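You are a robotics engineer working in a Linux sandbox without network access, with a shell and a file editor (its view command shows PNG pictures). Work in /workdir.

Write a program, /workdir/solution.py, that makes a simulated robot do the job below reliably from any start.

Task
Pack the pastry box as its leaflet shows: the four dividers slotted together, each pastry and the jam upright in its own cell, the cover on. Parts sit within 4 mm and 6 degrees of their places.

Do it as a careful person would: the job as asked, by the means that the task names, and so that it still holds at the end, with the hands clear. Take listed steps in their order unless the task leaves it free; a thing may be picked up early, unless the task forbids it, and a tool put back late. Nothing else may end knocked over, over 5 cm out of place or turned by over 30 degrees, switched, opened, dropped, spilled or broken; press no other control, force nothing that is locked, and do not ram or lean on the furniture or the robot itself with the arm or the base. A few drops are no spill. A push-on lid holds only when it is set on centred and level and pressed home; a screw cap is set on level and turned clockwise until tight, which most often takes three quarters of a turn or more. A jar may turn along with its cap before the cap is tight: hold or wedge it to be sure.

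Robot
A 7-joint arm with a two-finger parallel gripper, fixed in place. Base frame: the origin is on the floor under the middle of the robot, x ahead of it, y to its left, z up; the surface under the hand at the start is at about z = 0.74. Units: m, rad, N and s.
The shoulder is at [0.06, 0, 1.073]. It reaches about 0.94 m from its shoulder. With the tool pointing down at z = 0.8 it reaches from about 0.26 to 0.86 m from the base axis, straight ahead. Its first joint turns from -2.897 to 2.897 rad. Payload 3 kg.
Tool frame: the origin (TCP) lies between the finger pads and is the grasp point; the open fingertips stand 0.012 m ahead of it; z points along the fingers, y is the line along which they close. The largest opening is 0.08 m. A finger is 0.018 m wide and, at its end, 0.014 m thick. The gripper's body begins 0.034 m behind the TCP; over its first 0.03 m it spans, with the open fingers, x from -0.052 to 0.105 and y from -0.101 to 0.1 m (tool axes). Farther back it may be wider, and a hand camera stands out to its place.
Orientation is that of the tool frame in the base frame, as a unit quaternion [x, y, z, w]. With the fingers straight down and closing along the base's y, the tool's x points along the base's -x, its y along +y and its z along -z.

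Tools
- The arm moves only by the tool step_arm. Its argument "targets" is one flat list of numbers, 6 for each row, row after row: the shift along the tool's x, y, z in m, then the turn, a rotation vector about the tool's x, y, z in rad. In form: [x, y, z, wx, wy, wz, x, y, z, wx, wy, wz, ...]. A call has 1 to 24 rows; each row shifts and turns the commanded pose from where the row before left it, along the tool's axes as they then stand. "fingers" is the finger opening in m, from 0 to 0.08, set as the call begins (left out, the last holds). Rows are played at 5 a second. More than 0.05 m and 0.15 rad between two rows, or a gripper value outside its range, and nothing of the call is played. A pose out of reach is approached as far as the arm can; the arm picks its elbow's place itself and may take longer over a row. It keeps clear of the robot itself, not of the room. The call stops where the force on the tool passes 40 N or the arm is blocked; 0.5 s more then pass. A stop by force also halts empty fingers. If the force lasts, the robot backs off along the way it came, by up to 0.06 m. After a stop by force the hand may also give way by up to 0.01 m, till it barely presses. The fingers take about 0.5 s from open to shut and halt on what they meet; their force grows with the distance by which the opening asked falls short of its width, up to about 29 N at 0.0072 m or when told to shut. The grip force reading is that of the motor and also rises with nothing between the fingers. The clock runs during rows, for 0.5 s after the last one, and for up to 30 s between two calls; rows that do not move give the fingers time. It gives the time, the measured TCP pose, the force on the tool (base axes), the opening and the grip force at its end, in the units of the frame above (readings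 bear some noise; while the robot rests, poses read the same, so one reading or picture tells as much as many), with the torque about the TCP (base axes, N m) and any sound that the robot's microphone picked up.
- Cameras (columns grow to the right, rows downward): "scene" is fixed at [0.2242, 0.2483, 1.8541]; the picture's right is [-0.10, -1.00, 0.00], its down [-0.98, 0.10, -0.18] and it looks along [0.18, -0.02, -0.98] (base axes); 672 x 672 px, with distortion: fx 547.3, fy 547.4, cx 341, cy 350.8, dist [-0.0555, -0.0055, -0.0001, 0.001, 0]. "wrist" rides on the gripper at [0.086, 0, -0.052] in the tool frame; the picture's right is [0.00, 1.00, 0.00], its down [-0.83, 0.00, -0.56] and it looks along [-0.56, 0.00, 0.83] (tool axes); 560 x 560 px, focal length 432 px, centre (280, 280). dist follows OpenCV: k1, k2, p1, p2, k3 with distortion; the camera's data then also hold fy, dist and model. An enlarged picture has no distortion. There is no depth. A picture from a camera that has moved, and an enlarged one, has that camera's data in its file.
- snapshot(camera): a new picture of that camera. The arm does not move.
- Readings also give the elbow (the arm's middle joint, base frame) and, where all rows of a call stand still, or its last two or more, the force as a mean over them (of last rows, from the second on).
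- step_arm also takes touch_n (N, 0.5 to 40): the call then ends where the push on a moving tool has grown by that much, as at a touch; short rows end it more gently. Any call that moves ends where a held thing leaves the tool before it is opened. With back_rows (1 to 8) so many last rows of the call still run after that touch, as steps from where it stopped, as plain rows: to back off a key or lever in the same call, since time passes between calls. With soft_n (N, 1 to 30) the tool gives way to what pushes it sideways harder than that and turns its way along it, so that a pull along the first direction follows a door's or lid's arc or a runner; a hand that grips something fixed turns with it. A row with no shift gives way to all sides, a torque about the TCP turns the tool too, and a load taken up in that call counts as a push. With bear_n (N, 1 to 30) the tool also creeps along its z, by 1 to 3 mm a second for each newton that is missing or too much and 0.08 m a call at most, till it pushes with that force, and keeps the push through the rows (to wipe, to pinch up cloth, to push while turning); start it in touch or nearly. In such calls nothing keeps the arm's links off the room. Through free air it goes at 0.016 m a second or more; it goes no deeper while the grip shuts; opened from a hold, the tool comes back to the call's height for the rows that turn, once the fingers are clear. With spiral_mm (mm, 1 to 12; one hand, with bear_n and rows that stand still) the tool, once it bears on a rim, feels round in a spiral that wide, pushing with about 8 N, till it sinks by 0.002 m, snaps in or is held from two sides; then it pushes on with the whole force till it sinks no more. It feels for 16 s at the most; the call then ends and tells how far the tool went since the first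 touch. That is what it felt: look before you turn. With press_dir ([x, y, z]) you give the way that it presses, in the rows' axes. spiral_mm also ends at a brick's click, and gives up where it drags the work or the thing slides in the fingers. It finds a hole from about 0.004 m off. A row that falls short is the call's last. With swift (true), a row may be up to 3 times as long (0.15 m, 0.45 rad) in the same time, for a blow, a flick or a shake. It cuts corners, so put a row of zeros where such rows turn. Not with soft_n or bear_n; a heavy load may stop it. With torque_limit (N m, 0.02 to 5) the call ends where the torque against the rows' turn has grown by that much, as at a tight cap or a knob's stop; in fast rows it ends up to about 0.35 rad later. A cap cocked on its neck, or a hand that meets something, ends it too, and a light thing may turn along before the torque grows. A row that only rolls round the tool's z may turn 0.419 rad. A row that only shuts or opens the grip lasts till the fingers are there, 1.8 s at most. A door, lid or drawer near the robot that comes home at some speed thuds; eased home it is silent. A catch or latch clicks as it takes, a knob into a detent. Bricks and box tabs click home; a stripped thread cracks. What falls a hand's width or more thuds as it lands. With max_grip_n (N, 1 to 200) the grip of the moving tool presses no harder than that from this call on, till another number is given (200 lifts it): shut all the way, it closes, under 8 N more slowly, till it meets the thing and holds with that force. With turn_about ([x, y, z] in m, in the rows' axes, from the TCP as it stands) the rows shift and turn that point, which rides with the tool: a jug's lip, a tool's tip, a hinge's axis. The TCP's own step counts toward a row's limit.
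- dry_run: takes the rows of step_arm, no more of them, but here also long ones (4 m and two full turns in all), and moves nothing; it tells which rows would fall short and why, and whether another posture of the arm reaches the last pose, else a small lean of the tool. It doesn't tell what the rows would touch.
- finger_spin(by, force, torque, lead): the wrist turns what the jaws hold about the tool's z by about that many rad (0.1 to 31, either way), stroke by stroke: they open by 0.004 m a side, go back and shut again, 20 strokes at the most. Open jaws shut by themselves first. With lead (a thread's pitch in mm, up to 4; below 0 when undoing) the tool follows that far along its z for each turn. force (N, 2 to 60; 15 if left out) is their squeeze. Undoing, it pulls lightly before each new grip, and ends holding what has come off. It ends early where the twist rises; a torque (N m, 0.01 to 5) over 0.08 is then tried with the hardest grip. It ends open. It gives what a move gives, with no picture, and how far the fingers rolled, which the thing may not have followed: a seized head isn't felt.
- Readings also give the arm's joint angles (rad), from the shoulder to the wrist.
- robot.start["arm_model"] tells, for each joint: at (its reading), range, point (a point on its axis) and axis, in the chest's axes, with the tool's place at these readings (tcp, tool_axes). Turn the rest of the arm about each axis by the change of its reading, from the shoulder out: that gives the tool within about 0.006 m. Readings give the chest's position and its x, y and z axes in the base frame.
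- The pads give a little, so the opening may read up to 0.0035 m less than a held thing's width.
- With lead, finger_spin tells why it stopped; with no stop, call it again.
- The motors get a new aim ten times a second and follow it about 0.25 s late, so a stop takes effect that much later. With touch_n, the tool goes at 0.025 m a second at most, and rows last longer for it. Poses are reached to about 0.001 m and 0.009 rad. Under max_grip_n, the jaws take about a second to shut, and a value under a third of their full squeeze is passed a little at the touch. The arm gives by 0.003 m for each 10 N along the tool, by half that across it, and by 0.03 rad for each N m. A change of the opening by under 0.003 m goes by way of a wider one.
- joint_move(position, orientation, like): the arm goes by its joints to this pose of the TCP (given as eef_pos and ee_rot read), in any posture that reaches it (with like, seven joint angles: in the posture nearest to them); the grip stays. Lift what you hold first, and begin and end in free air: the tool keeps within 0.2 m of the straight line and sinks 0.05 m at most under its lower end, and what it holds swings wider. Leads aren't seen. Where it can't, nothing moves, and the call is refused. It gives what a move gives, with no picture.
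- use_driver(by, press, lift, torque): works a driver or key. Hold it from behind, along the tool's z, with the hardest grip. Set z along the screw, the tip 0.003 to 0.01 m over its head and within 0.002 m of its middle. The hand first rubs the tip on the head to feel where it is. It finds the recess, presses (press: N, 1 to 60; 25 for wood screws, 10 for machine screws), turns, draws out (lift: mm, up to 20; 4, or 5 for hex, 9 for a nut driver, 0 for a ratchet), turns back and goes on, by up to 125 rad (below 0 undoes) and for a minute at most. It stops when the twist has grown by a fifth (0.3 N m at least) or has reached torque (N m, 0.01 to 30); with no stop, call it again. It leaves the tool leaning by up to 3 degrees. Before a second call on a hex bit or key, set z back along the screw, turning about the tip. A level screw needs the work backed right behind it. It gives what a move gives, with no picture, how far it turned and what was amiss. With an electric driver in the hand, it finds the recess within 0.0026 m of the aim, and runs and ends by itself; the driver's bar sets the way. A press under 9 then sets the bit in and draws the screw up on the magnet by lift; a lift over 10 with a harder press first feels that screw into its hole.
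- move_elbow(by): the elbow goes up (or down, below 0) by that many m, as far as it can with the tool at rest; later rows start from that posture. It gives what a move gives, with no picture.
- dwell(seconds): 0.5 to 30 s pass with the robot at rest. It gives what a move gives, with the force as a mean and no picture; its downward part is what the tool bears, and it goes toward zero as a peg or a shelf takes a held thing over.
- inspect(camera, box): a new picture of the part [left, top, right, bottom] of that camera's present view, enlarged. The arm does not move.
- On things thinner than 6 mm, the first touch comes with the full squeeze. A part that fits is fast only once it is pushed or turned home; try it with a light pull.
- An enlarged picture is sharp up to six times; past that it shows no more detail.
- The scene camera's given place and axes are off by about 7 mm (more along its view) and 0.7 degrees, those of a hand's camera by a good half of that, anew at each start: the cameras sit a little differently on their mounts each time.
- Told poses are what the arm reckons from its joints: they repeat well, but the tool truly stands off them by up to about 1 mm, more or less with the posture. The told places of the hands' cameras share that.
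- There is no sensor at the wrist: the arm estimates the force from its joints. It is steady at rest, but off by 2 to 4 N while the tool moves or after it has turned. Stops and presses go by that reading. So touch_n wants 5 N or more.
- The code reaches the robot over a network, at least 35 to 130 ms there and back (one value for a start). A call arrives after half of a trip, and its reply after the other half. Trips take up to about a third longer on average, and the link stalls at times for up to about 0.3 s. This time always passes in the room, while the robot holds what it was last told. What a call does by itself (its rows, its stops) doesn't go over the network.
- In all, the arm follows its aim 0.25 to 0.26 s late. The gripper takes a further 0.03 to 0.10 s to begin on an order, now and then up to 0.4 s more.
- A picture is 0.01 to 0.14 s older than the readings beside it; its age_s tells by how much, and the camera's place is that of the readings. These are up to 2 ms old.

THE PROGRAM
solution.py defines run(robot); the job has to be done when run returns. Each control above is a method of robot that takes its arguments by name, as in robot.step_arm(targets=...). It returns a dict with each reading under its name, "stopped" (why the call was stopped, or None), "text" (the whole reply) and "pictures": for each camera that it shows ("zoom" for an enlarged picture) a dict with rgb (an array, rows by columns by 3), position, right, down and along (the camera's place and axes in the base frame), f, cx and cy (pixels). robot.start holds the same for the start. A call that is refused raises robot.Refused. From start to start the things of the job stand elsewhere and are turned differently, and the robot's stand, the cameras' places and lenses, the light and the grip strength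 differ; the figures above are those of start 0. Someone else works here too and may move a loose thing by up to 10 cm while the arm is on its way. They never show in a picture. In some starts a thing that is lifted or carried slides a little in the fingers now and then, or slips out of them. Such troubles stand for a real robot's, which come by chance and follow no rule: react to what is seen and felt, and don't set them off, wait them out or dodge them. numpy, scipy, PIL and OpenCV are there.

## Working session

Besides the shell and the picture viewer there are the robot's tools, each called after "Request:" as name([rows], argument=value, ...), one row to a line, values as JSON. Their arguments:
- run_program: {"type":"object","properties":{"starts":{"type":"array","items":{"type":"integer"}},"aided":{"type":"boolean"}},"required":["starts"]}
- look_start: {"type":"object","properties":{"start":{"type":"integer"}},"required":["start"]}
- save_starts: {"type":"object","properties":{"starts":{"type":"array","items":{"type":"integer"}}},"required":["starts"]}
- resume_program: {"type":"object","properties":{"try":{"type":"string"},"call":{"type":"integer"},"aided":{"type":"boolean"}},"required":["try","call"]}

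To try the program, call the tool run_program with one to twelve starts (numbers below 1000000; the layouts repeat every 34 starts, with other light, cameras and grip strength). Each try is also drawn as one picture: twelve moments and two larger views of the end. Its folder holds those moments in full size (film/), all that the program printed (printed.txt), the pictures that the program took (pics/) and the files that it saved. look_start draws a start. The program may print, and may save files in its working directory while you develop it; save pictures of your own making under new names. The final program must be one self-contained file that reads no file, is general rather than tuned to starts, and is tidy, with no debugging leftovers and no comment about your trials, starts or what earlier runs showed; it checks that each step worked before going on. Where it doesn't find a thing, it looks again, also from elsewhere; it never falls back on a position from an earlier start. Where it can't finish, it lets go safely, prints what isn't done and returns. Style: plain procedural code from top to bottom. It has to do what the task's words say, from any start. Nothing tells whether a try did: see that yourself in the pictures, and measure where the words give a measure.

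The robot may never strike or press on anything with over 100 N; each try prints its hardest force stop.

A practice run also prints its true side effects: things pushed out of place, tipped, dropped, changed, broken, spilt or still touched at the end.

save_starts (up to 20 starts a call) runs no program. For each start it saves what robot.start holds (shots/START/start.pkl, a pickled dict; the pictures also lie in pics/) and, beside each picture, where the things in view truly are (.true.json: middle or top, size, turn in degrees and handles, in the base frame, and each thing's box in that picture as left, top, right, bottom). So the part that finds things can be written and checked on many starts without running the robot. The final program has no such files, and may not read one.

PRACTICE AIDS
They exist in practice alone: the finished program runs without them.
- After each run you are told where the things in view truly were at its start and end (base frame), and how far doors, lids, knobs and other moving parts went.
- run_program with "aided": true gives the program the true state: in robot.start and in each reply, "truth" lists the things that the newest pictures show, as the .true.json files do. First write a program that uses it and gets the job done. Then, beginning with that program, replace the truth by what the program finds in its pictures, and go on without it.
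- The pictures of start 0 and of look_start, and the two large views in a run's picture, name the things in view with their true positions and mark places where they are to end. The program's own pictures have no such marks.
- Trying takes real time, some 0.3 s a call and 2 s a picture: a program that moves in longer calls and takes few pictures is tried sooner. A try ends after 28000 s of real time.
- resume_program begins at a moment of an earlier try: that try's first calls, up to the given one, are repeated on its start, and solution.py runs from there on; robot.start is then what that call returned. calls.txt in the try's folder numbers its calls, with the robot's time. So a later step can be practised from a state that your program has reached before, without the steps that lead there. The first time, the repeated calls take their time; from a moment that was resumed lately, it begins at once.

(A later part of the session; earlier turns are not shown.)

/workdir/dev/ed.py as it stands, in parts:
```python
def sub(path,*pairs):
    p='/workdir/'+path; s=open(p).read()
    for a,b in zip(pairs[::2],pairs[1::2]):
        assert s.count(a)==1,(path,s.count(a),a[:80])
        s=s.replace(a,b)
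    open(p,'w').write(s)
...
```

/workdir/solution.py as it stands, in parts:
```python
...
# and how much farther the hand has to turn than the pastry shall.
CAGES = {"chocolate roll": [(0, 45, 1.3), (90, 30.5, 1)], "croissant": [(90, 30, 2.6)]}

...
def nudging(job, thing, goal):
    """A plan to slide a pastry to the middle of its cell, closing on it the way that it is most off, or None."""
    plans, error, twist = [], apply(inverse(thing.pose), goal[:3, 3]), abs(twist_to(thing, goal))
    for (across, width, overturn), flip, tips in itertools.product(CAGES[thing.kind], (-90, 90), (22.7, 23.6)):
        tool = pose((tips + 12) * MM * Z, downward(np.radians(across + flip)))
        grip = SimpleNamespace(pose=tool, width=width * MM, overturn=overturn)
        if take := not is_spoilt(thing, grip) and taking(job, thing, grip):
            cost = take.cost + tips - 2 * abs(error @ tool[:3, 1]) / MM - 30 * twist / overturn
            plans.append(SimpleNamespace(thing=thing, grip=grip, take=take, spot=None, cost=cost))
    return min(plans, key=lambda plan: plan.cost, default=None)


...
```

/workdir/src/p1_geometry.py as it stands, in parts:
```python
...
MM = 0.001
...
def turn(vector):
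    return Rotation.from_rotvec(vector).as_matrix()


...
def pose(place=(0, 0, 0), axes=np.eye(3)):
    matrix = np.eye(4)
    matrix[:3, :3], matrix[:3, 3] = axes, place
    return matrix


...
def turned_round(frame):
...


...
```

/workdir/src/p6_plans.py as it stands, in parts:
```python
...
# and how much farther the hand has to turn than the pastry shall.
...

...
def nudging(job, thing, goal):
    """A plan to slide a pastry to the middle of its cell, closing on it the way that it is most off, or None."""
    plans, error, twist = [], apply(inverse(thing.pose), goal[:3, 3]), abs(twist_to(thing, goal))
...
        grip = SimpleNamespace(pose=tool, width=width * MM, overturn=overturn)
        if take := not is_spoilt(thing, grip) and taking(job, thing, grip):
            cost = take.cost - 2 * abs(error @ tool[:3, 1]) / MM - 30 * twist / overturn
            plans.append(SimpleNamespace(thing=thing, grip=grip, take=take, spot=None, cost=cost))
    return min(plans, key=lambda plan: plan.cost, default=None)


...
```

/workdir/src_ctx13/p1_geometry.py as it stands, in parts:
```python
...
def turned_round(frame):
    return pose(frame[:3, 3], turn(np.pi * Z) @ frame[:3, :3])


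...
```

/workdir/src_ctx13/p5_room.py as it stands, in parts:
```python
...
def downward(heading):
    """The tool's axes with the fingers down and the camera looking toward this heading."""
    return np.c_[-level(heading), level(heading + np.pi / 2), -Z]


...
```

```bash
cd /workdir; grep -n "turned_round" src/*.py | cut -c1-140; python - <<'E'
import sys; sys.path.insert(0,'dev')
from ed import *
sub('src/p1_geometry.py','    return pose(frame[:3, 3], turn(np.pi * Z) @ frame[:3, :3])','    return frame @ pose(axes=turn(np.pi * Z))')
sub('src/p6_plans.py','''CAGES = {"chocolate roll": [(0, 45, 1.3), (90, 30.5, 1)], "croissant": [(90, 30, 2.6)]}''','''CAGES = {"chocolate roll": [(0, 44.5, 1.3), (90, 30, 1)], "croissant": [(90, 30, 2.6)]}''',
'''    for (across, width, overturn), flip, tips in itertools.product(CAGES[thing.kind], (-90, 90), (22.7, 23.6)):
        tool = pose((tips + 12) * MM * Z, downward(np.radians(across + flip)))''','''    for (across, width, overturn), flip in itertools.product(CAGES[thing.kind], (-90, 90)):
        tool = pose(35.4 * MM * Z, downward(np.radians(across + flip)))''','cost = take.cost + tips - 2','cost = take.cost - 2')
E
for d in runs/032_start400*; do echo "== $d"; grep -E "SABOTAGE|pastry box now|lose box|Error|= grasp False|ease_in False" $d/debug.txt | sed -E 's/^ *([0-9]+) +[0-9]+ +/\1 /; s/@\[[^]]*\]//' | cut -c1-100 | awk '/drop cover/{n=0} {if(n++<3)print}' | head -24; done
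```

```text
src/p1_geometry.py:49:def turned_round(frame):
src/p3_vision.py:239:        thing.pose = turned_round(thing.pose)
src/p8_scene.py:156:            box.pose = turned_round(box.pose)
== runs/032_start4000
83 SABOTAGE drop cover u0.95
89 SABOTAGE result cover m0.89 s1.00 err[1 -1 -0] 0deg tilt 0.2
137 SABOTAGE drop cover u0.79
143 SABOTAGE result cover m0.82 s1.00 err[15 -6 -1] -0deg tilt11 tilt 11.3
187 = grasp False gap 80.0 
== runs/032_start4001
54 SABOTAGE drop cover u0.78
62 SABOTAGE result cover m0.86 s0.97 err[14 -8 0] -0deg tilt11 tilt 11.2
68 = grasp False gap 80.0 
== runs/032_start4002
54 SABOTAGE drop cover u0.89
60 SABOTAGE result cover m0.77 s1.00 err[7 -10 -1] 0deg tilt9 tilt 8.9
66 = grasp False gap 80.2 
== runs/032_start4003
58 SABOTAGE drop cover u0.60
68 SABOTAGE result cover m0.84 s1.00 err[0 -0 -1] 0deg tilt2 tilt 2.5
120 SABOTAGE drop cover u0.60
126 SABOTAGE result cover m0.86 s1.00 err[-0 -0 -1] 1deg tilt9 tilt 9.5
174 SABOTAGE drop cover u0.97
180 SABOTAGE result cover m0.87 s1.00 err[1 -0 -0] -0deg tilt8 tilt 8.1
232 SABOTAGE drop cover u0.92
238 SABOTAGE result cover m0.94 s1.00 err[-0 -0 -0] 0deg tilt8 tilt 7.9
287 SABOTAGE drop cover u0.77
293 SABOTAGE result cover m0.87 s1.00 err[0 -0 -1] -0deg tilt10 tilt 10.2
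341 SABOTAGE drop cover u0.96
347 SABOTAGE result cover m0.87 s1.00 err[0 -0 -1] -0deg tilt9 tilt 9.1
359 TRUE pastry box now [0.518, 0.488, 0.752] 56.0 0 nearest old 3 mm
398 SABOTAGE drop cover u0.52
404 SABOTAGE result cover m0.84 s1.00 err[0 0 -0] -0deg tilt8 tilt 8.5
452 SABOTAGE drop cover u0.85
458 SABOTAGE result cover m0.88 s1.00 err[0 -0 -1] 0deg tilt4 tilt 4.3
```

```bash
cd /workdir && ls dev && wc -l src/*.py
```

```text
build.py
cal1.py
e2.py
e3.py
e4.py
e5.py
e6.py
ed.py
explib.py
hook.py
lab.py
land.py
layouts.pkl
mont.py
pics.py
replay.py
slides.py
slips.py
sum.py
t1.py
t10.py
t11.py
t12.py
t13.py
t14.py
t15.py
t16.py
t17.py
t18.py
t19.py
t2.py
t20.py
t21.py
t22.py
t23.py
t24.py
t25.py
t26.py
t27.py
t28.py
t29.py
t3.py
t30.py
t31.py
t32.py
t33.py
t34.py
t35.py
t36.py
t37.py
t38.py
t39.py
t4.py
t40.py
t41.py
t42.py
t43.py
t44.py
t45.py
t46.py
t47.py
t48.py
t49.py
t5.py
t50.py
t51.py
t52.py
t53.py
t54.py
t55.py
t56.py
t57.py
t58.py
t59.py
t6.py
t60.py
t61.py
t62.py
t63.py
t64.py
t65.py
t66.py
t67.py
t68.py
t69.py
t7.py
t70.py
t71.py
t72.py
t73.py
t74.py
t75.py
t76.py
t77.py
t8.py
t9.py
tomo.py
truth.py
tum.py
vis0.py
x1.py
x10.py
x11.py
x2.py
x3.py
x4.py
x5.py
x6.py
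x7.py
x8.py
x9.py
xlib.py
    93 src/p1_geometry.py
   278 src/p2_models.py
   280 src/p3_vision.py
   354 src/p4_search.py
    72 src/p5_room.py
   306 src/p6_plans.py
   168 src/p7_motion.py
   205 src/p8_scene.py
   445 src/p9_job.py
  2201 total
```

```bash
cd /workdir && cat src/p8_scene.py
```

```text
# ---------------------------------------------------------------- keeping track of the things

def survey_counter(job, width=1.0):
    """Views of the counter from high above; each survey looks from other places than the last."""
    shift, radius, distance = ((0, 0.62, 0.52), (0.25, 0.55, 0.45), (0.1, 0.7, 0.45))[job.surveys % 3]
    job.surveys += 1
    sides = job.side + np.arange(-width - shift, width + 0.3, 0.5)
    set_fingers(job, WIDE)
    views = []
    for side in sides[::-1] if posture(job.tool)[0] > job.side else sides:
        spot = SHOULDER * (1, 1, 0) + radius * level(side) + job.table * Z
        if abs(side) < 2.3 and travel(job, viewpoint(spot, 3.1, 0.65, distance)):
            views.append(look(job))
    return views


def look_round_box(job, box):
    """Views of the box from all sides and at several slants."""
    views, target = [], box.pose[:3, 3] + 0.01 * Z
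    for spin, pitch, distance in ((3, 0, 0.3), (3, 0.45, 0.26), (2.2, 0.1, 0.21), (1.5, 0.3, 0.32),
                                  (0.3, -0.1, 0.3), (0, 0.5, 0.26), (-0.6, 0.1, 0.21), (-1.3, 0, 0.3)):
        tool = viewpoint(target, spin, pitch, distance)
        if can_look(job, tool, target) and travel(job, tool):
            views.append(look(job))
    return views


def get_bearings(job):
    """Finds the box, calibrates the camera on it, and then finds all the other things."""
    move(job, [shifted(job.tool, (job.table + 0.4 - job.tool[2, 3]) * Z)])
    for width in (1.0, 1.0, 1.5, 2.0):
        views = survey_counter(job, width)
        middle = SHOULDER + 0.5 / width * level(job.side)
        job.things, job.neutral = [], np.median([view.usual for view in views], axis=0)
        discover(job, views, middle, 0.7 * width ** 0.5, ("leaflet", "box", "cover"))
        box = known(job, "box")
        if box is None or (missing(job, "leaflet") and width < 2):
            continue
        close = look_round_box(job, box)
        job.things = [box]
        if calibrate(job, box, close + views) >= 5:
            job.doubt = MM
            read_heading(job, box, close)
            discover(job, views, middle, 0.7 * width ** 0.5, LARGE)
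            discover(job, views + close, middle, 0.7 * width ** 0.5, PASTRIES)
            return
        job.mount, job.table = MOUNT, TABLE
    job.things = []
    raise RuntimeError("the box was not found")


def over_box(job, frame):
    box = known(job, "box")
    return box is not None and np.all(np.abs(apply(inverse(box.pose), frame[:3, 3])[:2]) < INSIDE)


def contents(job):
    """The things that are in or on the box."""
    return [thing for thing in job.things if thing.kind != "box" and thing is not job.held and over_box(job, thing.pose)]


def propped_cover(job):
    """The cover, if it rests on other things and neither on the counter nor on its seat."""
    cover = known(job, "cover")
    return cover if cover and cover.pose[2, 3] > job.table + 4.5 * MM else None


def lose(job, thing):
    """Notes that a thing is no longer where it was; the box takes along what it holds."""
    if thing.kind == "box":
        job.riders = contents(job)
        job.things = [other for other in job.things if other not in job.riders]
    job.things.remove(thing)
    job.lost.append(thing)


def refit(job, thing, views, reach=4 * MM):
    """Fits a known thing anew. True if it is seen there, False if it is gone, None if that can't be told."""
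    before, riders = thing.pose, contents(job) if thing.kind == "box" else []
    fit(job, thing, views, 0 if thing.kind in PASTRIES and not is_upright(thing) else reach)
    if thing.match < 0.5 or thing.seen < (0.55 if thing.kind in PASTRIES else 0.08):
        thing.pose = before
        return False if thing.seen > 0.5 and thing.match < 0.4 else None
    for rider in riders:
        rider.pose = thing.pose @ inverse(before) @ rider.pose
    return True


def refresh(job, views, around, reach=0.2):
    """Fits the loose things near a place anew, and loses those that are gone."""
    loose = [thing for thing in job.things
             if thing is not job.held and thing.kind != "leaflet" and thing not in contents(job)]
    for thing in sorted(loose, key=lambda thing: -MODELS[thing.kind].size):
        if spread(thing.pose, around) < reach + MODELS[thing.kind].size and refit(job, thing, views) is False:
            lose(job, thing)


def check_contents(job, views):
    """Fits the pastries in the box anew, and loses those that are not where they were laid."""
    for thing in contents(job):
        if thing.kind in PASTRIES and refit(job, thing, views, 6 * MM) is False:
            lose(job, thing)


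def check_dividers(job, views):
    """Loses the dividers in the box that no longer stand where they were set."""
    for thing in contents(job):
        if thing.kind in DIVIDERS and is_upright(thing):
            start = thing.pose
            fit(job, thing, views, 2 * MM).pose = start
            if thing.seen > 0.5 and thing.match < 0.58:
                lose(job, thing)


def study_dividers(job, chart, kinds):
    """Sees from close by how the missing dividers lie, where the chart shows one or where one was lost."""
    places = [guess.pose[:3, 3] for kind in lacking(job, kinds, DIVIDERS)
              for guess in fallen_dividers(job, chart, kind)[:1] if guess.match > 0.35]
    for place in places + [thing.pose[:3, 3] for thing in job.lost if thing.kind in DIVIDERS]:
        if (wanted := lacking(job, kinds, DIVIDERS)) and (views := look_closely(job, place)):
            close = new_chart(job, views, place, 0.16)
            admit(job, [guess for kind in wanted for guess in fallen_dividers(job, close, kind)], 0.55)


def study_pastries(job, chart, kinds):
    """Sees from close by how the missing pastries lie, where the chart shows something like one."""
    def promise(spot):
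        return spot.score - 0.6 * min([0.25] + [spread(spot.pose, thing.pose) for thing in job.lost])

    spots = pastry_spots(job, chart) if lacking(job, kinds, PASTRIES) else []
    spots = [spot for spot in sorted(spots, key=promise, reverse=True) if spot.score > 0.7]
    for _ in range(3):
        if not spots or not (kinds := lacking(job, PASTRIES, PASTRIES)):
            return
        near = [spot.pose[:3, 3] for spot in spots if spread(spot.pose, spots[0].pose) < 25 * MM]
        spots = [spot for spot in spots if spread(spot.pose, spots[0].pose) >= 25 * MM]
        views = look_closely(job, np.mean(near, axis=0))
        guesses = [guess for place in near[:2] for kind in kinds if views for guess in lying_at(job, views, place, kind)]
        for guess in guesses:
            guess.studied = True
            if guess.pose[2, 2] > 0.99 and guess.pose[2, 3] < ground(job, guess.pose[:3, 3]) + 3 * MM:
                guess.pose = pose(guess.pose[:3, 3], swing(guess.pose[:3, 2], Z) @ guess.pose[:3, :3])
                guess.pose = fit(job, settle(job, new_thing(guess.kind, guess.pose)), views, 2 * MM).pose
        admit(job, guesses, 0.5)


def take_stock(job, views, middle, reach, kinds):
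    """Adds what the views show of the missing things, the box first. A part that was lost may have
    fallen over, so that it gets a close look."""
    if missing(job, "box"):
        discover(job, views, middle, reach, ["box"])
        box, old = known(job, "box"), next(thing for thing in job.lost if thing.kind == "box")
        if box is None:
            return
        if box.pose[:3, 0] @ old.pose[:3, 0] < 0:
            box.pose = turned_round(box.pose)
        for rider in job.riders:
            rider.pose = box.pose @ inverse(old.pose) @ rider.pose
        job.things += job.riders
    lost = [thing.kind for thing in job.lost]
    kinds = list(kinds) + lost
    chart = discover(job, views, middle, reach, [kind for kind in kinds if kind in LARGE or kind not in lost])
    if not job.held:
        study_dividers(job, chart, kinds)
        study_pastries(job, chart, kinds)
        find_upright(job, chart, lost)
    job.lost = [thing for thing in job.lost if missing(job, thing.kind)]


def search_at(job, place, kinds):
    """Looks for the missing things of these kinds around a place."""
    views, rack = overlook(job, place, 0.34, 2), known(job, "rack")
    for lost in job.lost:
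        if lost.kind == "cover" and missing(job, "cover"):
            cover = fallen_cover(job, new_chart(job, views, place, 0.3))
            cover.origin = lost.origin
            job.things += [cover] if cover.match > 0.62 and cover.seen > 0.3 else []
    refresh(job, views, pose(place))
    check_contents(job, views)
    if set(kinds) & set(DIVIDERS) and rack and spread(rack.pose, pose(place)) < 0.08:
        job.things.remove(rack)
        discover(job, views, place, 0.2, ["rack"])
        job.things += [rack] * missing(job, "rack")
    take_stock(job, views, place, 0.25, kinds)


def find_missing(job, kind):
    """Looks where things were last seen, then at the rack or in the box, then all over the counter."""
    def wanted():
        return [other for other in ("box", kind) if missing(job, other)] + [thing.kind for thing in job.lost]

    if not job.held:
        set_fingers(job, WIDE)
    for thing in list(job.lost):
        if missing(job, thing.kind):
            search_at(job, thing.pose[:3, 3], [thing.kind])
    if kind in DIVIDERS and missing(job, kind) and known(job, "rack"):
        search_at(job, known(job, "rack").pose[:3, 3], DIVIDERS)
    if wanted() and not job.held:
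        if job.lost and known(job, "box"):
            search_at(job, known(job, "box").pose[:3, 3], wanted())
        if wanted():
            take_stock(job, survey_counter(job), SHOULDER + 0.5 * level(job.side), 0.7, wanted() + list(PASTRIES))
    job.things += [thing for thing in job.lost if thing.kind in ("pan", "rack")]
    job.lost = [thing for thing in job.lost if missing(job, thing.kind)]
```

```bash
cd /workdir && cat src/p9_job.py
```

```text
# ---------------------------------------------------------------- taking and laying

HOVER = 0.07
GENTLE = 6


def holding(job):
    """The grip that the fingers really have on their load."""
    return SimpleNamespace(held=inverse(job.hold), width=job.gap)


def in_pads(kind, hold):
    """Where a thing sits in the tool's frame once the pads have closed on it."""
    if kind in PASTRIES:
        return hold
    face = np.eye(3)[np.argmax(np.abs(hold[1, :3]))]
    normal = hold[:3, :3] @ face
    return pose(axes=swing(normal, np.sign(normal[1]) * Y)) @ hold @ pose(-(normal @ hold[:3, 3]) * face)


def raised(job, tool):
    """The pose straight above this one in which the hand carries its load."""
    parts = corners(tool @ job.hold, MODELS[job.held.kind].blocks), corners(tool, HAND)
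    return shifted(tool, (job.table + CARRY - np.vstack(parts)[:, 2].min()) * Z)


def way_out(job):
    """The least shift from which a pastry rises clear of what overhangs it."""
    load, blocks = job.held, MODELS[job.held.kind].blocks

    def worth(shift):
        rising = min(room_of(job, shifted(load.pose, shift + rise * MM * Z), blocks, [load]) for rise in (4, 11, 18, 25))
        beside = room_for_hand(job, shifted(job.tool, shift + 2 * MM * Z), job.gap, [load]) + 3 * MM
        return min(rising, beside, 4 * MM) - 0.2 * np.linalg.norm(shift)

    shifts = [far * MM * level(angle) for far in (0, 4, 8, 12, 16) for angle in np.arange(8) * np.pi / 4]
    return max(shifts, key=worth) if load.kind in PASTRIES and not over_box(job, load.pose) else 0 * Z


def feel_down(job, tool):
    """Goes to a pose until something is touched; a stop that was for no touch does not come twice."""
    for _ in range(2):
        move(job, [tool], touch_n=GENTLE)
        if apart(job.tool, tool)[0] < 3 * MM:
            return True
    return False


def approach(job, plan, views):
    """Comes to hover over the planned grip, looking at the thing until its place is sure."""
    thing, grip, take = plan.thing, plan.grip, plan.take
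    for _ in range(3):
        aim = thing.pose
        if not travel(job, shifted(aim @ grip.pose, HOVER * take.way)):
            return None
        views = views + [look(job)]
        there = refit(job, thing, views[-1:], 6 * MM)
        if there is False or (there is None and not refit(job, thing, views, 6 * MM)):
            lose(job, thing)
            return None
        refit(job, thing, views, 2 * MM)
        for other in job.things:
            if other.kind in ("pan", "cover") and other is not thing and spread(other.pose, aim) < 0.25:
                refit(job, other, views, 2 * MM)
        take = taking(job, thing, grip)
        far, angle = apart(aim, thing.pose)
        if take is None or (far < 3 * MM and angle < 0.1):
            break
    return take


def take_hold(job, thing, width, true):
    """Shuts the fingers on the thing; tells whether they hold it."""
    set_fingers(job, 0, GENTLE if thing.kind in PASTRIES else 2 * GENTLE if is_flat(thing) else 200)
    less, more = (2, 1) if thing.kind not in PASTRIES else (5, 5) if true else (12, 8)
    if not width - less * MM < job.gap < width + more * MM:
        return False
    if thing.kind in PASTRIES:
        job.gripped, line = look(job), measured(job)[:3, 1]
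        thing.pose = centred = shifted(thing.pose, line * (line @ (measured(job) - thing.pose)[:3, 3]))
        there = refit(job, thing, [job.gripped], 0 if true else 12 * MM)
        far, angle = apart(centred, thing.pose)
        if true:
            thing.pose = pose(centred[:3, 3], between(centred, thing.pose, 0.5)[:3, :3])
            if there is False or far > 4.5 * MM or angle > 0.1:
                return False
    thing.studied = False
    job.held, job.hold = thing, in_pads(thing.kind, inverse(measured(job)) @ thing.pose)
    return True


def lift(job):
    loose = shifted(job.tool, 2 * MM * Z)
    aside = shifted(loose, way_out(job))
    move(job, [loose, aside, raised(job, aside)], 1)


def surround(job, plan, views):
    """Brings the open fingers round the thing as planned; gives the way they came, or None if they did not get there."""
    take = approach(job, plan, views)
    if take is None:
        return None
    tool = plan.thing.pose @ plan.grip.pose
    move(job, [shifted(tool, HOVER * take.way)], 0, fingers=float(take.gap))
    set_fingers(job, take.gap)
    if feel_down(job, tool):
        return take
    plan.thing.spoilt.append(tool)
    move(job, [shifted(job.tool, HOVER * take.way)])
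    return None


def grasp(job, plan, views):
    """Grips the thing as planned; tells whether the fingers hold it."""
    thing, grip, take = plan.thing, plan.grip, surround(job, plan, views)
    if take is None:
        return False
    if is_upright(thing) and thing not in contents(job) and thing is not propped_cover(job):
        thing.origin = thing.pose
    tool = thing.pose @ grip.pose
    if is_flat(thing):
        move(job, [shifted(tool, -3.5 * MM * Z)])
    if take_hold(job, thing, grip.width, grip.true):
        return True
    set_fingers(job, take.gap)
    thing.spoilt.append(tool)
    move(job, [shifted(job.tool, HOVER * take.way)])
    return False


def check_hold(job, view):
    """Sees whether a pastry has slid between the pads, and notes where it sits now; tells how far it went.
    A brioche is too smooth to show that."""
    if job.held.kind not in PASTRIES or job.held.kind == "brioche":
        return 0
    slide, job.gripped = slide_between(job, job.gripped, view), view
    job.hold = slide @ job.hold
    job.held.pose = measured(job) @ job.hold
    return np.linalg.norm(apply(slide, 10 * MM * Z) - 10 * MM * Z) + 0.02 * apart(slide, np.eye(4))[1]


def check_box(job, view):
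    """Fits the box anew, or finds it again; tells whether this view was enough."""
    box = known(job, "box")
    if refit(job, box, [view], 5 * MM):
        return True
    if not refit(job, box, overlook(job, box.pose[:3, 3])):
        lose(job, box)
        find_missing(job, "box")
    return False


def hover_over(job, aim):
    """Carries the load to above its goal and lines it up there; gives the way to lay it, or None."""
    thing, lay = job.held, None
    for _ in range(5):
        goal = aim() if job.held else None
        last, lay = lay, goal is not None and laying(job, thing, holding(job), goal)
        if not lay:
            break
        if last and apart(last.tool, lay.tool)[0] < 3 * MM and apart(last.tool, lay.tool)[1] < 0.05:
            return lay
        if not travel(job, raised(job, lay.tool)):
            break
        view = look(job)
        check_hold(job, view)
        if thing.kind != "cover" and over_box(job, lay.end) and not check_box(job, view):
            lay = None
    return None


def lower(job, lay):
    """Lowers a pastry to where it is let go; tells whether it got there without sliding."""
    boxed = over_box(job, lay.end)
    move(job, [shifted(lay.tool, (job.tool[2, 3] - lay.tool[2, 3]) * Z)], 1)
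    feel_down(job, lay.tool)
    if job.held is None or job.tool[2, 3] - lay.tool[2, 3] > (6 if boxed else 15) * MM:
        return False
    return not boxed or check_hold(job, look(job)) < 3.5 * MM


def ease_in(job, lay):
    """Eases a divider or the cover onto its seat, feeling about where it meets an edge; tells whether it got there."""
    height = 27 * MM
    if not feel_down(job, shifted(lay.tool, height * Z)):
        return False
    for along, across in ((0, 0), (1, 0), (-1, 0), (0, 1), (0, -1), (2, 0), (-2, 0)):
        seat = shifted(lay.tool, lay.end[:3, :3] @ (along, across, 0) * 1.2 * MM)
        line_up(job, shifted(seat, height * Z))
        move(job, [shifted(seat, rise * Z) for rise in np.arange(-1.5 * MM, height, 2.5 * MM)[::-1]], touch_n=GENTLE)
        short = job.tool[2, 3] - seat[2, 3]
        if job.held is None or short < 5 * MM:
            move(job, [shifted(job.tool, -short * Z)], 1)
            return job.held is not None
        height = short + 4 * MM
        move(job, [shifted(job.tool, 4 * MM * Z)], 1)
    return False


def let_go(job, gap):
    """Opens the fingers and rises clear of what they held."""
    thing, job.held = job.held, None
    set_fingers(job, gap)
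    move(job, [shifted(job.tool, HOVER * Z)])
    return thing


def check_laid(job, thing):
    """Sees where a thing has come to rest, and loses it if it does not stand as it was laid."""
    def stands(views, reach):
        if thing in contents(job) and thing.kind != "cover":
            refit(job, known(job, "box"), views, 3 * MM)
        return refit(job, thing, views, reach) and (thing.kind not in PASTRIES or thing.match * likeness(job, thing, views) > 0.65)

    there = thing.kind != "cover" and stands([look(job)], (2 if thing.kind in DIVIDERS else 7) * MM)
    if there and thing.kind in PASTRIES:
        return
    set_fingers(job, WIDE)
    views = overlook(job, thing.pose[:3, 3], 0.28)
    if not (there or stands(views, 7 * MM)):
        lose(job, thing)
    if thing.kind in DIVIDERS and known(job, "box"):
        refit(job, known(job, "box"), views, 3 * MM)
        check_dividers(job, views)


def lay_down(job, aim):
    """Brings the load to its goal and sees where it has come to rest; tells whether it let go there."""
    for _ in range(3):
        lay = hover_over(job, aim)
        if lay is None:
            break
        if (lower if job.held.kind in PASTRIES else ease_in)(job, lay):
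            thing = let_go(job, lay.gap)
            thing.pose = pose(np.r_[thing.pose[:2, 3], lay.end[2, 3]],
                              swing(thing.pose[:3, :3] @ lay.end[2, :3], Z) @ thing.pose[:3, :3])
            (check_laid if lay.end[2, 2] > 0.9999 else lose)(job, thing)
            return True
        move(job, [raised(job, job.tool) if job.held else shifted(job.tool, HOVER * Z)])
    return False


def nudge(job, plan, views, goal):
    """Slides a pastry over the floor to the middle of its cell."""
    thing, grip = plan.thing, plan.grip
    if surround(job, plan, views):
        twist = np.clip(grip.overturn * twist_to(thing, goal), -0.5, 0.5)
        set_fingers(job, grip.width, GENTLE)
        end = pose(np.r_[goal[:2, 3], thing.pose[2, 3]], turn(twist * Z) @ thing.pose[:3, :3])
        move(job, [end @ grip.pose], touch_n=2 * GENTLE)
        set_fingers(job, grip.width + 6 * MM)
        move(job, [shifted(job.tool, HOVER * Z)])
        thing.pose = between(thing.pose, end, 0.8 / grip.overturn)
        check_laid(job, thing)


def stand_up(job, spot):
    """Drops a flat divider against the rack's rails, tips it upright between the fingers and lifts it."""
    thing, lay = job.held, hover_over(job, lambda: spot)
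    if lay is None:
        return
    feel_down(job, lay.tool)
    if job.held is None:
        return
    job.held = None
    set_fingers(job, 26 * MM)
    foot = np.r_[spot[:2, 3], job.table] + 0.8 * MM * spot[:3, 2]
    thing.pose = pose(foot + 10 * MM * Z, swing(spot[:3, 2], Z) @ spot[:3, :3])
    low, deep, high = (pose(foot + (12 + tips) * MM * Z, lay.tool[:3, :3]) for tips in (1.5, 5, 14))
    move(job, [shifted(job.tool, 5 * MM * Z), high], fingers=36 * MM)
    feel_down(job, deep)
    move(job, [low])
    set_fingers(job, 0, GENTLE)
    set_fingers(job, 0)
    move(job, [high])
    move(job, [deep], touch_n=GENTLE)
    set_fingers(job, 7 * MM)
    if feel_down(job, deep) and take_hold(job, thing, 3 * MM, True):
        lift(job)
    else:
        let_go(job, 26 * MM)
        lose(job, thing)


def set_down_here(job):
    """Lowers the load until it touches something, and lets go of it."""
    lowest = corners(job.held.pose, MODELS[job.held.kind].blocks)[:, 2].min()
    move(job, [shifted(job.tool, (job.table - lowest) * Z)], touch_n=GENTLE)
    if job.held:
        lose(job, let_go(job, job.gap + 8 * MM))


def put_away(job):
    """Sets the load down on a free place, or back where it came from."""
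    thing = job.held
    if thing.kind not in PASTRIES and thing.origin is not None:
        lay_down(job, lambda: thing.origin)
    for release in releases(thing, holding(job))[:20] if job.held else ():
        if job.held and (spot := parking(job, thing, holding(job), release, free_spots(job, thing))) is not None:
            lay_down(job, lambda: spot)
    if job.held:
        set_down_here(job)


# ---------------------------------------------------------------- the job

def places_in_box():
    """What goes where in the box's frame, in the leaflet's order."""
    places = [("long divider", pose((0, s * CELL[1] / 2, FLOOR + 10 * MM))) for s in (1, -1)]
    places += [("short divider", pose((s * CELL[0] / 2, 0, FLOOR + 10 * MM), turn(np.pi / 2 * Z))) for s in (-1, 1)]
    for row, kinds in enumerate(ROWS):
        places += [(kind, pose(CELL * (column - 1, 1 - row, 0) + FLOOR * Z)) for column, kind in enumerate(kinds)]
    return [SimpleNamespace(kind=kind, pose=where, tries=0, mends=0)
            for kind, where in places + [("cover", pose(2 * MM * Z))]]


def goal_of(job, place):
    return known(job, "box").pose @ place.pose if known(job, "box") else None


def occupant(job, place):
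    """The thing of the right kind that stands in or close to this place, if there is one."""
    return next((thing for thing in contents(job) if thing.kind == place.kind and is_upright(thing)
                 and apart(thing.pose, goal_of(job, place))[0] < 15 * MM), None)


def misfit(job, place):
    """How far a place's occupant is off, as a share of the 4 mm and 6 degrees that are allowed,
    or for a long divider of the play that the slots of the short ones leave."""
    thing = occupant(job, place)
    if thing is None:
        return np.inf
    local, twist = inverse(goal_of(job, place)) @ thing.pose, abs(twist_to(thing, goal_of(job, place)))
    angle = np.hypot(twist, np.arccos(np.clip(local[2, 2], -1, 1)))
    slots = abs(local[1, 3]) + twist * CELL[0] / 2 if thing.kind == "long divider" else 0
    return max(np.linalg.norm(local[:3, 3]) / (4 * MM), angle / np.radians(6), slots / (1.5 * MM))


def slidable(job, place):
    """A place's occupant, if it is better slid than lifted to where it belongs."""
    thing = occupant(job, place)
    if thing and thing.kind in CAGES and thing.pose[2, 2] > 0.995 and abs(twist_to(thing, goal_of(job, place))) < 0.35:
        return thing
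    return None


def next_place(job):
    """The first place that is empty or worth mending; the more mends have failed, the more is let pass."""
    return next((place for place in job.places if misfit(job, place) > (0.75, 1, 1, 1, 99)[min(place.mends, 4)]), None)


def next_move(job, place):
    """A plan toward filling a place. What is in the way in the box, or has fallen into it, comes first."""
    packed, there = [occupant(job, other) for other in job.places], occupant(job, place)
    loose = [thing for thing in job.things if thing.kind in PASTRIES + DIVIDERS and thing not in packed]
    if (cover := propped_cover(job)) and cover.origin is not None and (plan := best_plan(job, [cover], cover.origin)):
        plan.spot = cover.origin
        return plan
    if place.kind == "long divider" and (across := [thing for thing in contents(job) if thing.kind == "short divider"]):
        return side_step(job, across, None, loose)
    strays = sorted((thing for thing in loose if thing in contents(job)), key=lambda thing: spread(thing.pose, goal_of(job, place)))
    own = [there] if there else [thing for thing in job.things if thing.kind == place.kind and thing not in packed]
    if strays:
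        own = [thing for thing in own if thing in strays]
        loose += [thing for thing in packed if thing and thing.kind in PASTRIES]
    elif there and there is slidable(job, place):
        return nudging(job, there, goal_of(job, place))
    return (best_plan(job, own, goal_of(job, place))
            or side_step(job, own or strays, goal_of(job, place) if own else None, loose))


def fill(job, place):
    """One move toward filling a place in the box."""
    place.mends += occupant(job, place) is not None
    plan, lost = next_move(job, place), len(job.lost)
    if plan is None:
        for thing in job.things:
            thing.spoilt = []
        return
    set_fingers(job, WIDE)
    views = overlook(job, plan.thing.pose[:3, 3], spin=posture(plan.thing.pose @ plan.grip.pose)[3])
    refresh(job, views, plan.thing.pose)
    if is_flat(plan.thing):
        read_slots(job, plan.thing, views)
    plan = next_move(job, place) if len(job.lost) == lost else None
    if plan is None:
        return
    thing, spot = plan.thing, plan.spot
    if spot is None and thing is slidable(job, place):
        nudge(job, plan, views, goal_of(job, place))
        return
    if not grasp(job, plan, views):
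        return
    lift(job)
    if job.held and is_flat(thing):
        stand_up(job, spot)
        spot = None
    if job.held:
        lay_down(job, lambda: goal_of(job, place) if spot is None else spot)
        if job.held:
            put_away(job)


def look_over_box(job):
    """Makes sure of the box and of all that is in it before it is covered."""
    box = known(job, "box")
    set_fingers(job, WIDE)
    views = overlook(job, box.pose[:3, 3], 0.3, 2)
    if not refit(job, box, views, 5 * MM):
        lose(job, box)
    check_dividers(job, views)
    check_contents(job, views)
    for thing in contents(job):
        if thing.kind in PASTRIES and not thing.studied and thing.match * likeness(job, thing, views) < 0.65:
            lose(job, thing)


def run(robot):
    scene = robot.start["pictures"]["scene"]
    aim = scene["position"] + np.array(scene["along"]) * (TABLE - scene["position"][2]) / scene["along"][2]
    job = SimpleNamespace(robot=robot, reading=robot.start, gap=robot.start["finger_gap"],
                          held=None, hold=None, gripped=None, things=[], lost=[], riders=[], places=places_in_box(),
                          side=bearing(aim - SHOULDER), surveys=0, mount=MOUNT, doubt=4 * MM, table=TABLE, neutral=np.zeros(3))
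    job.tool = measured(job)
    try:
        get_bearings(job)
        for kind in PASTRIES + ("cover",):
            if missing(job, kind):
                find_missing(job, kind)
        while place := next_place(job):
            place.tries += 1
            if place.tries > 12 or sum(other.tries for other in job.places) > 48:
                raise RuntimeError(f"the {place.kind} did not get into its place")
            if job.lost or missing(job, place.kind):
                find_missing(job, place.kind)
            if place.kind == "cover" and known(job, "box") and not occupant(job, place) and not propped_cover(job):
                look_over_box(job)
            if known(job, "box") and next_place(job) is place:
                fill(job, place)
    except (RuntimeError, ValueError, robot.Refused) as trouble:
        print("Stopped:", trouble)
        if job.held:
            set_down_here(job)
    undone = [place.kind for place in job.places if misfit(job, place) > 1]
    print("Not in place: " + ", ".join(undone) if undone else "The box is packed.")
```

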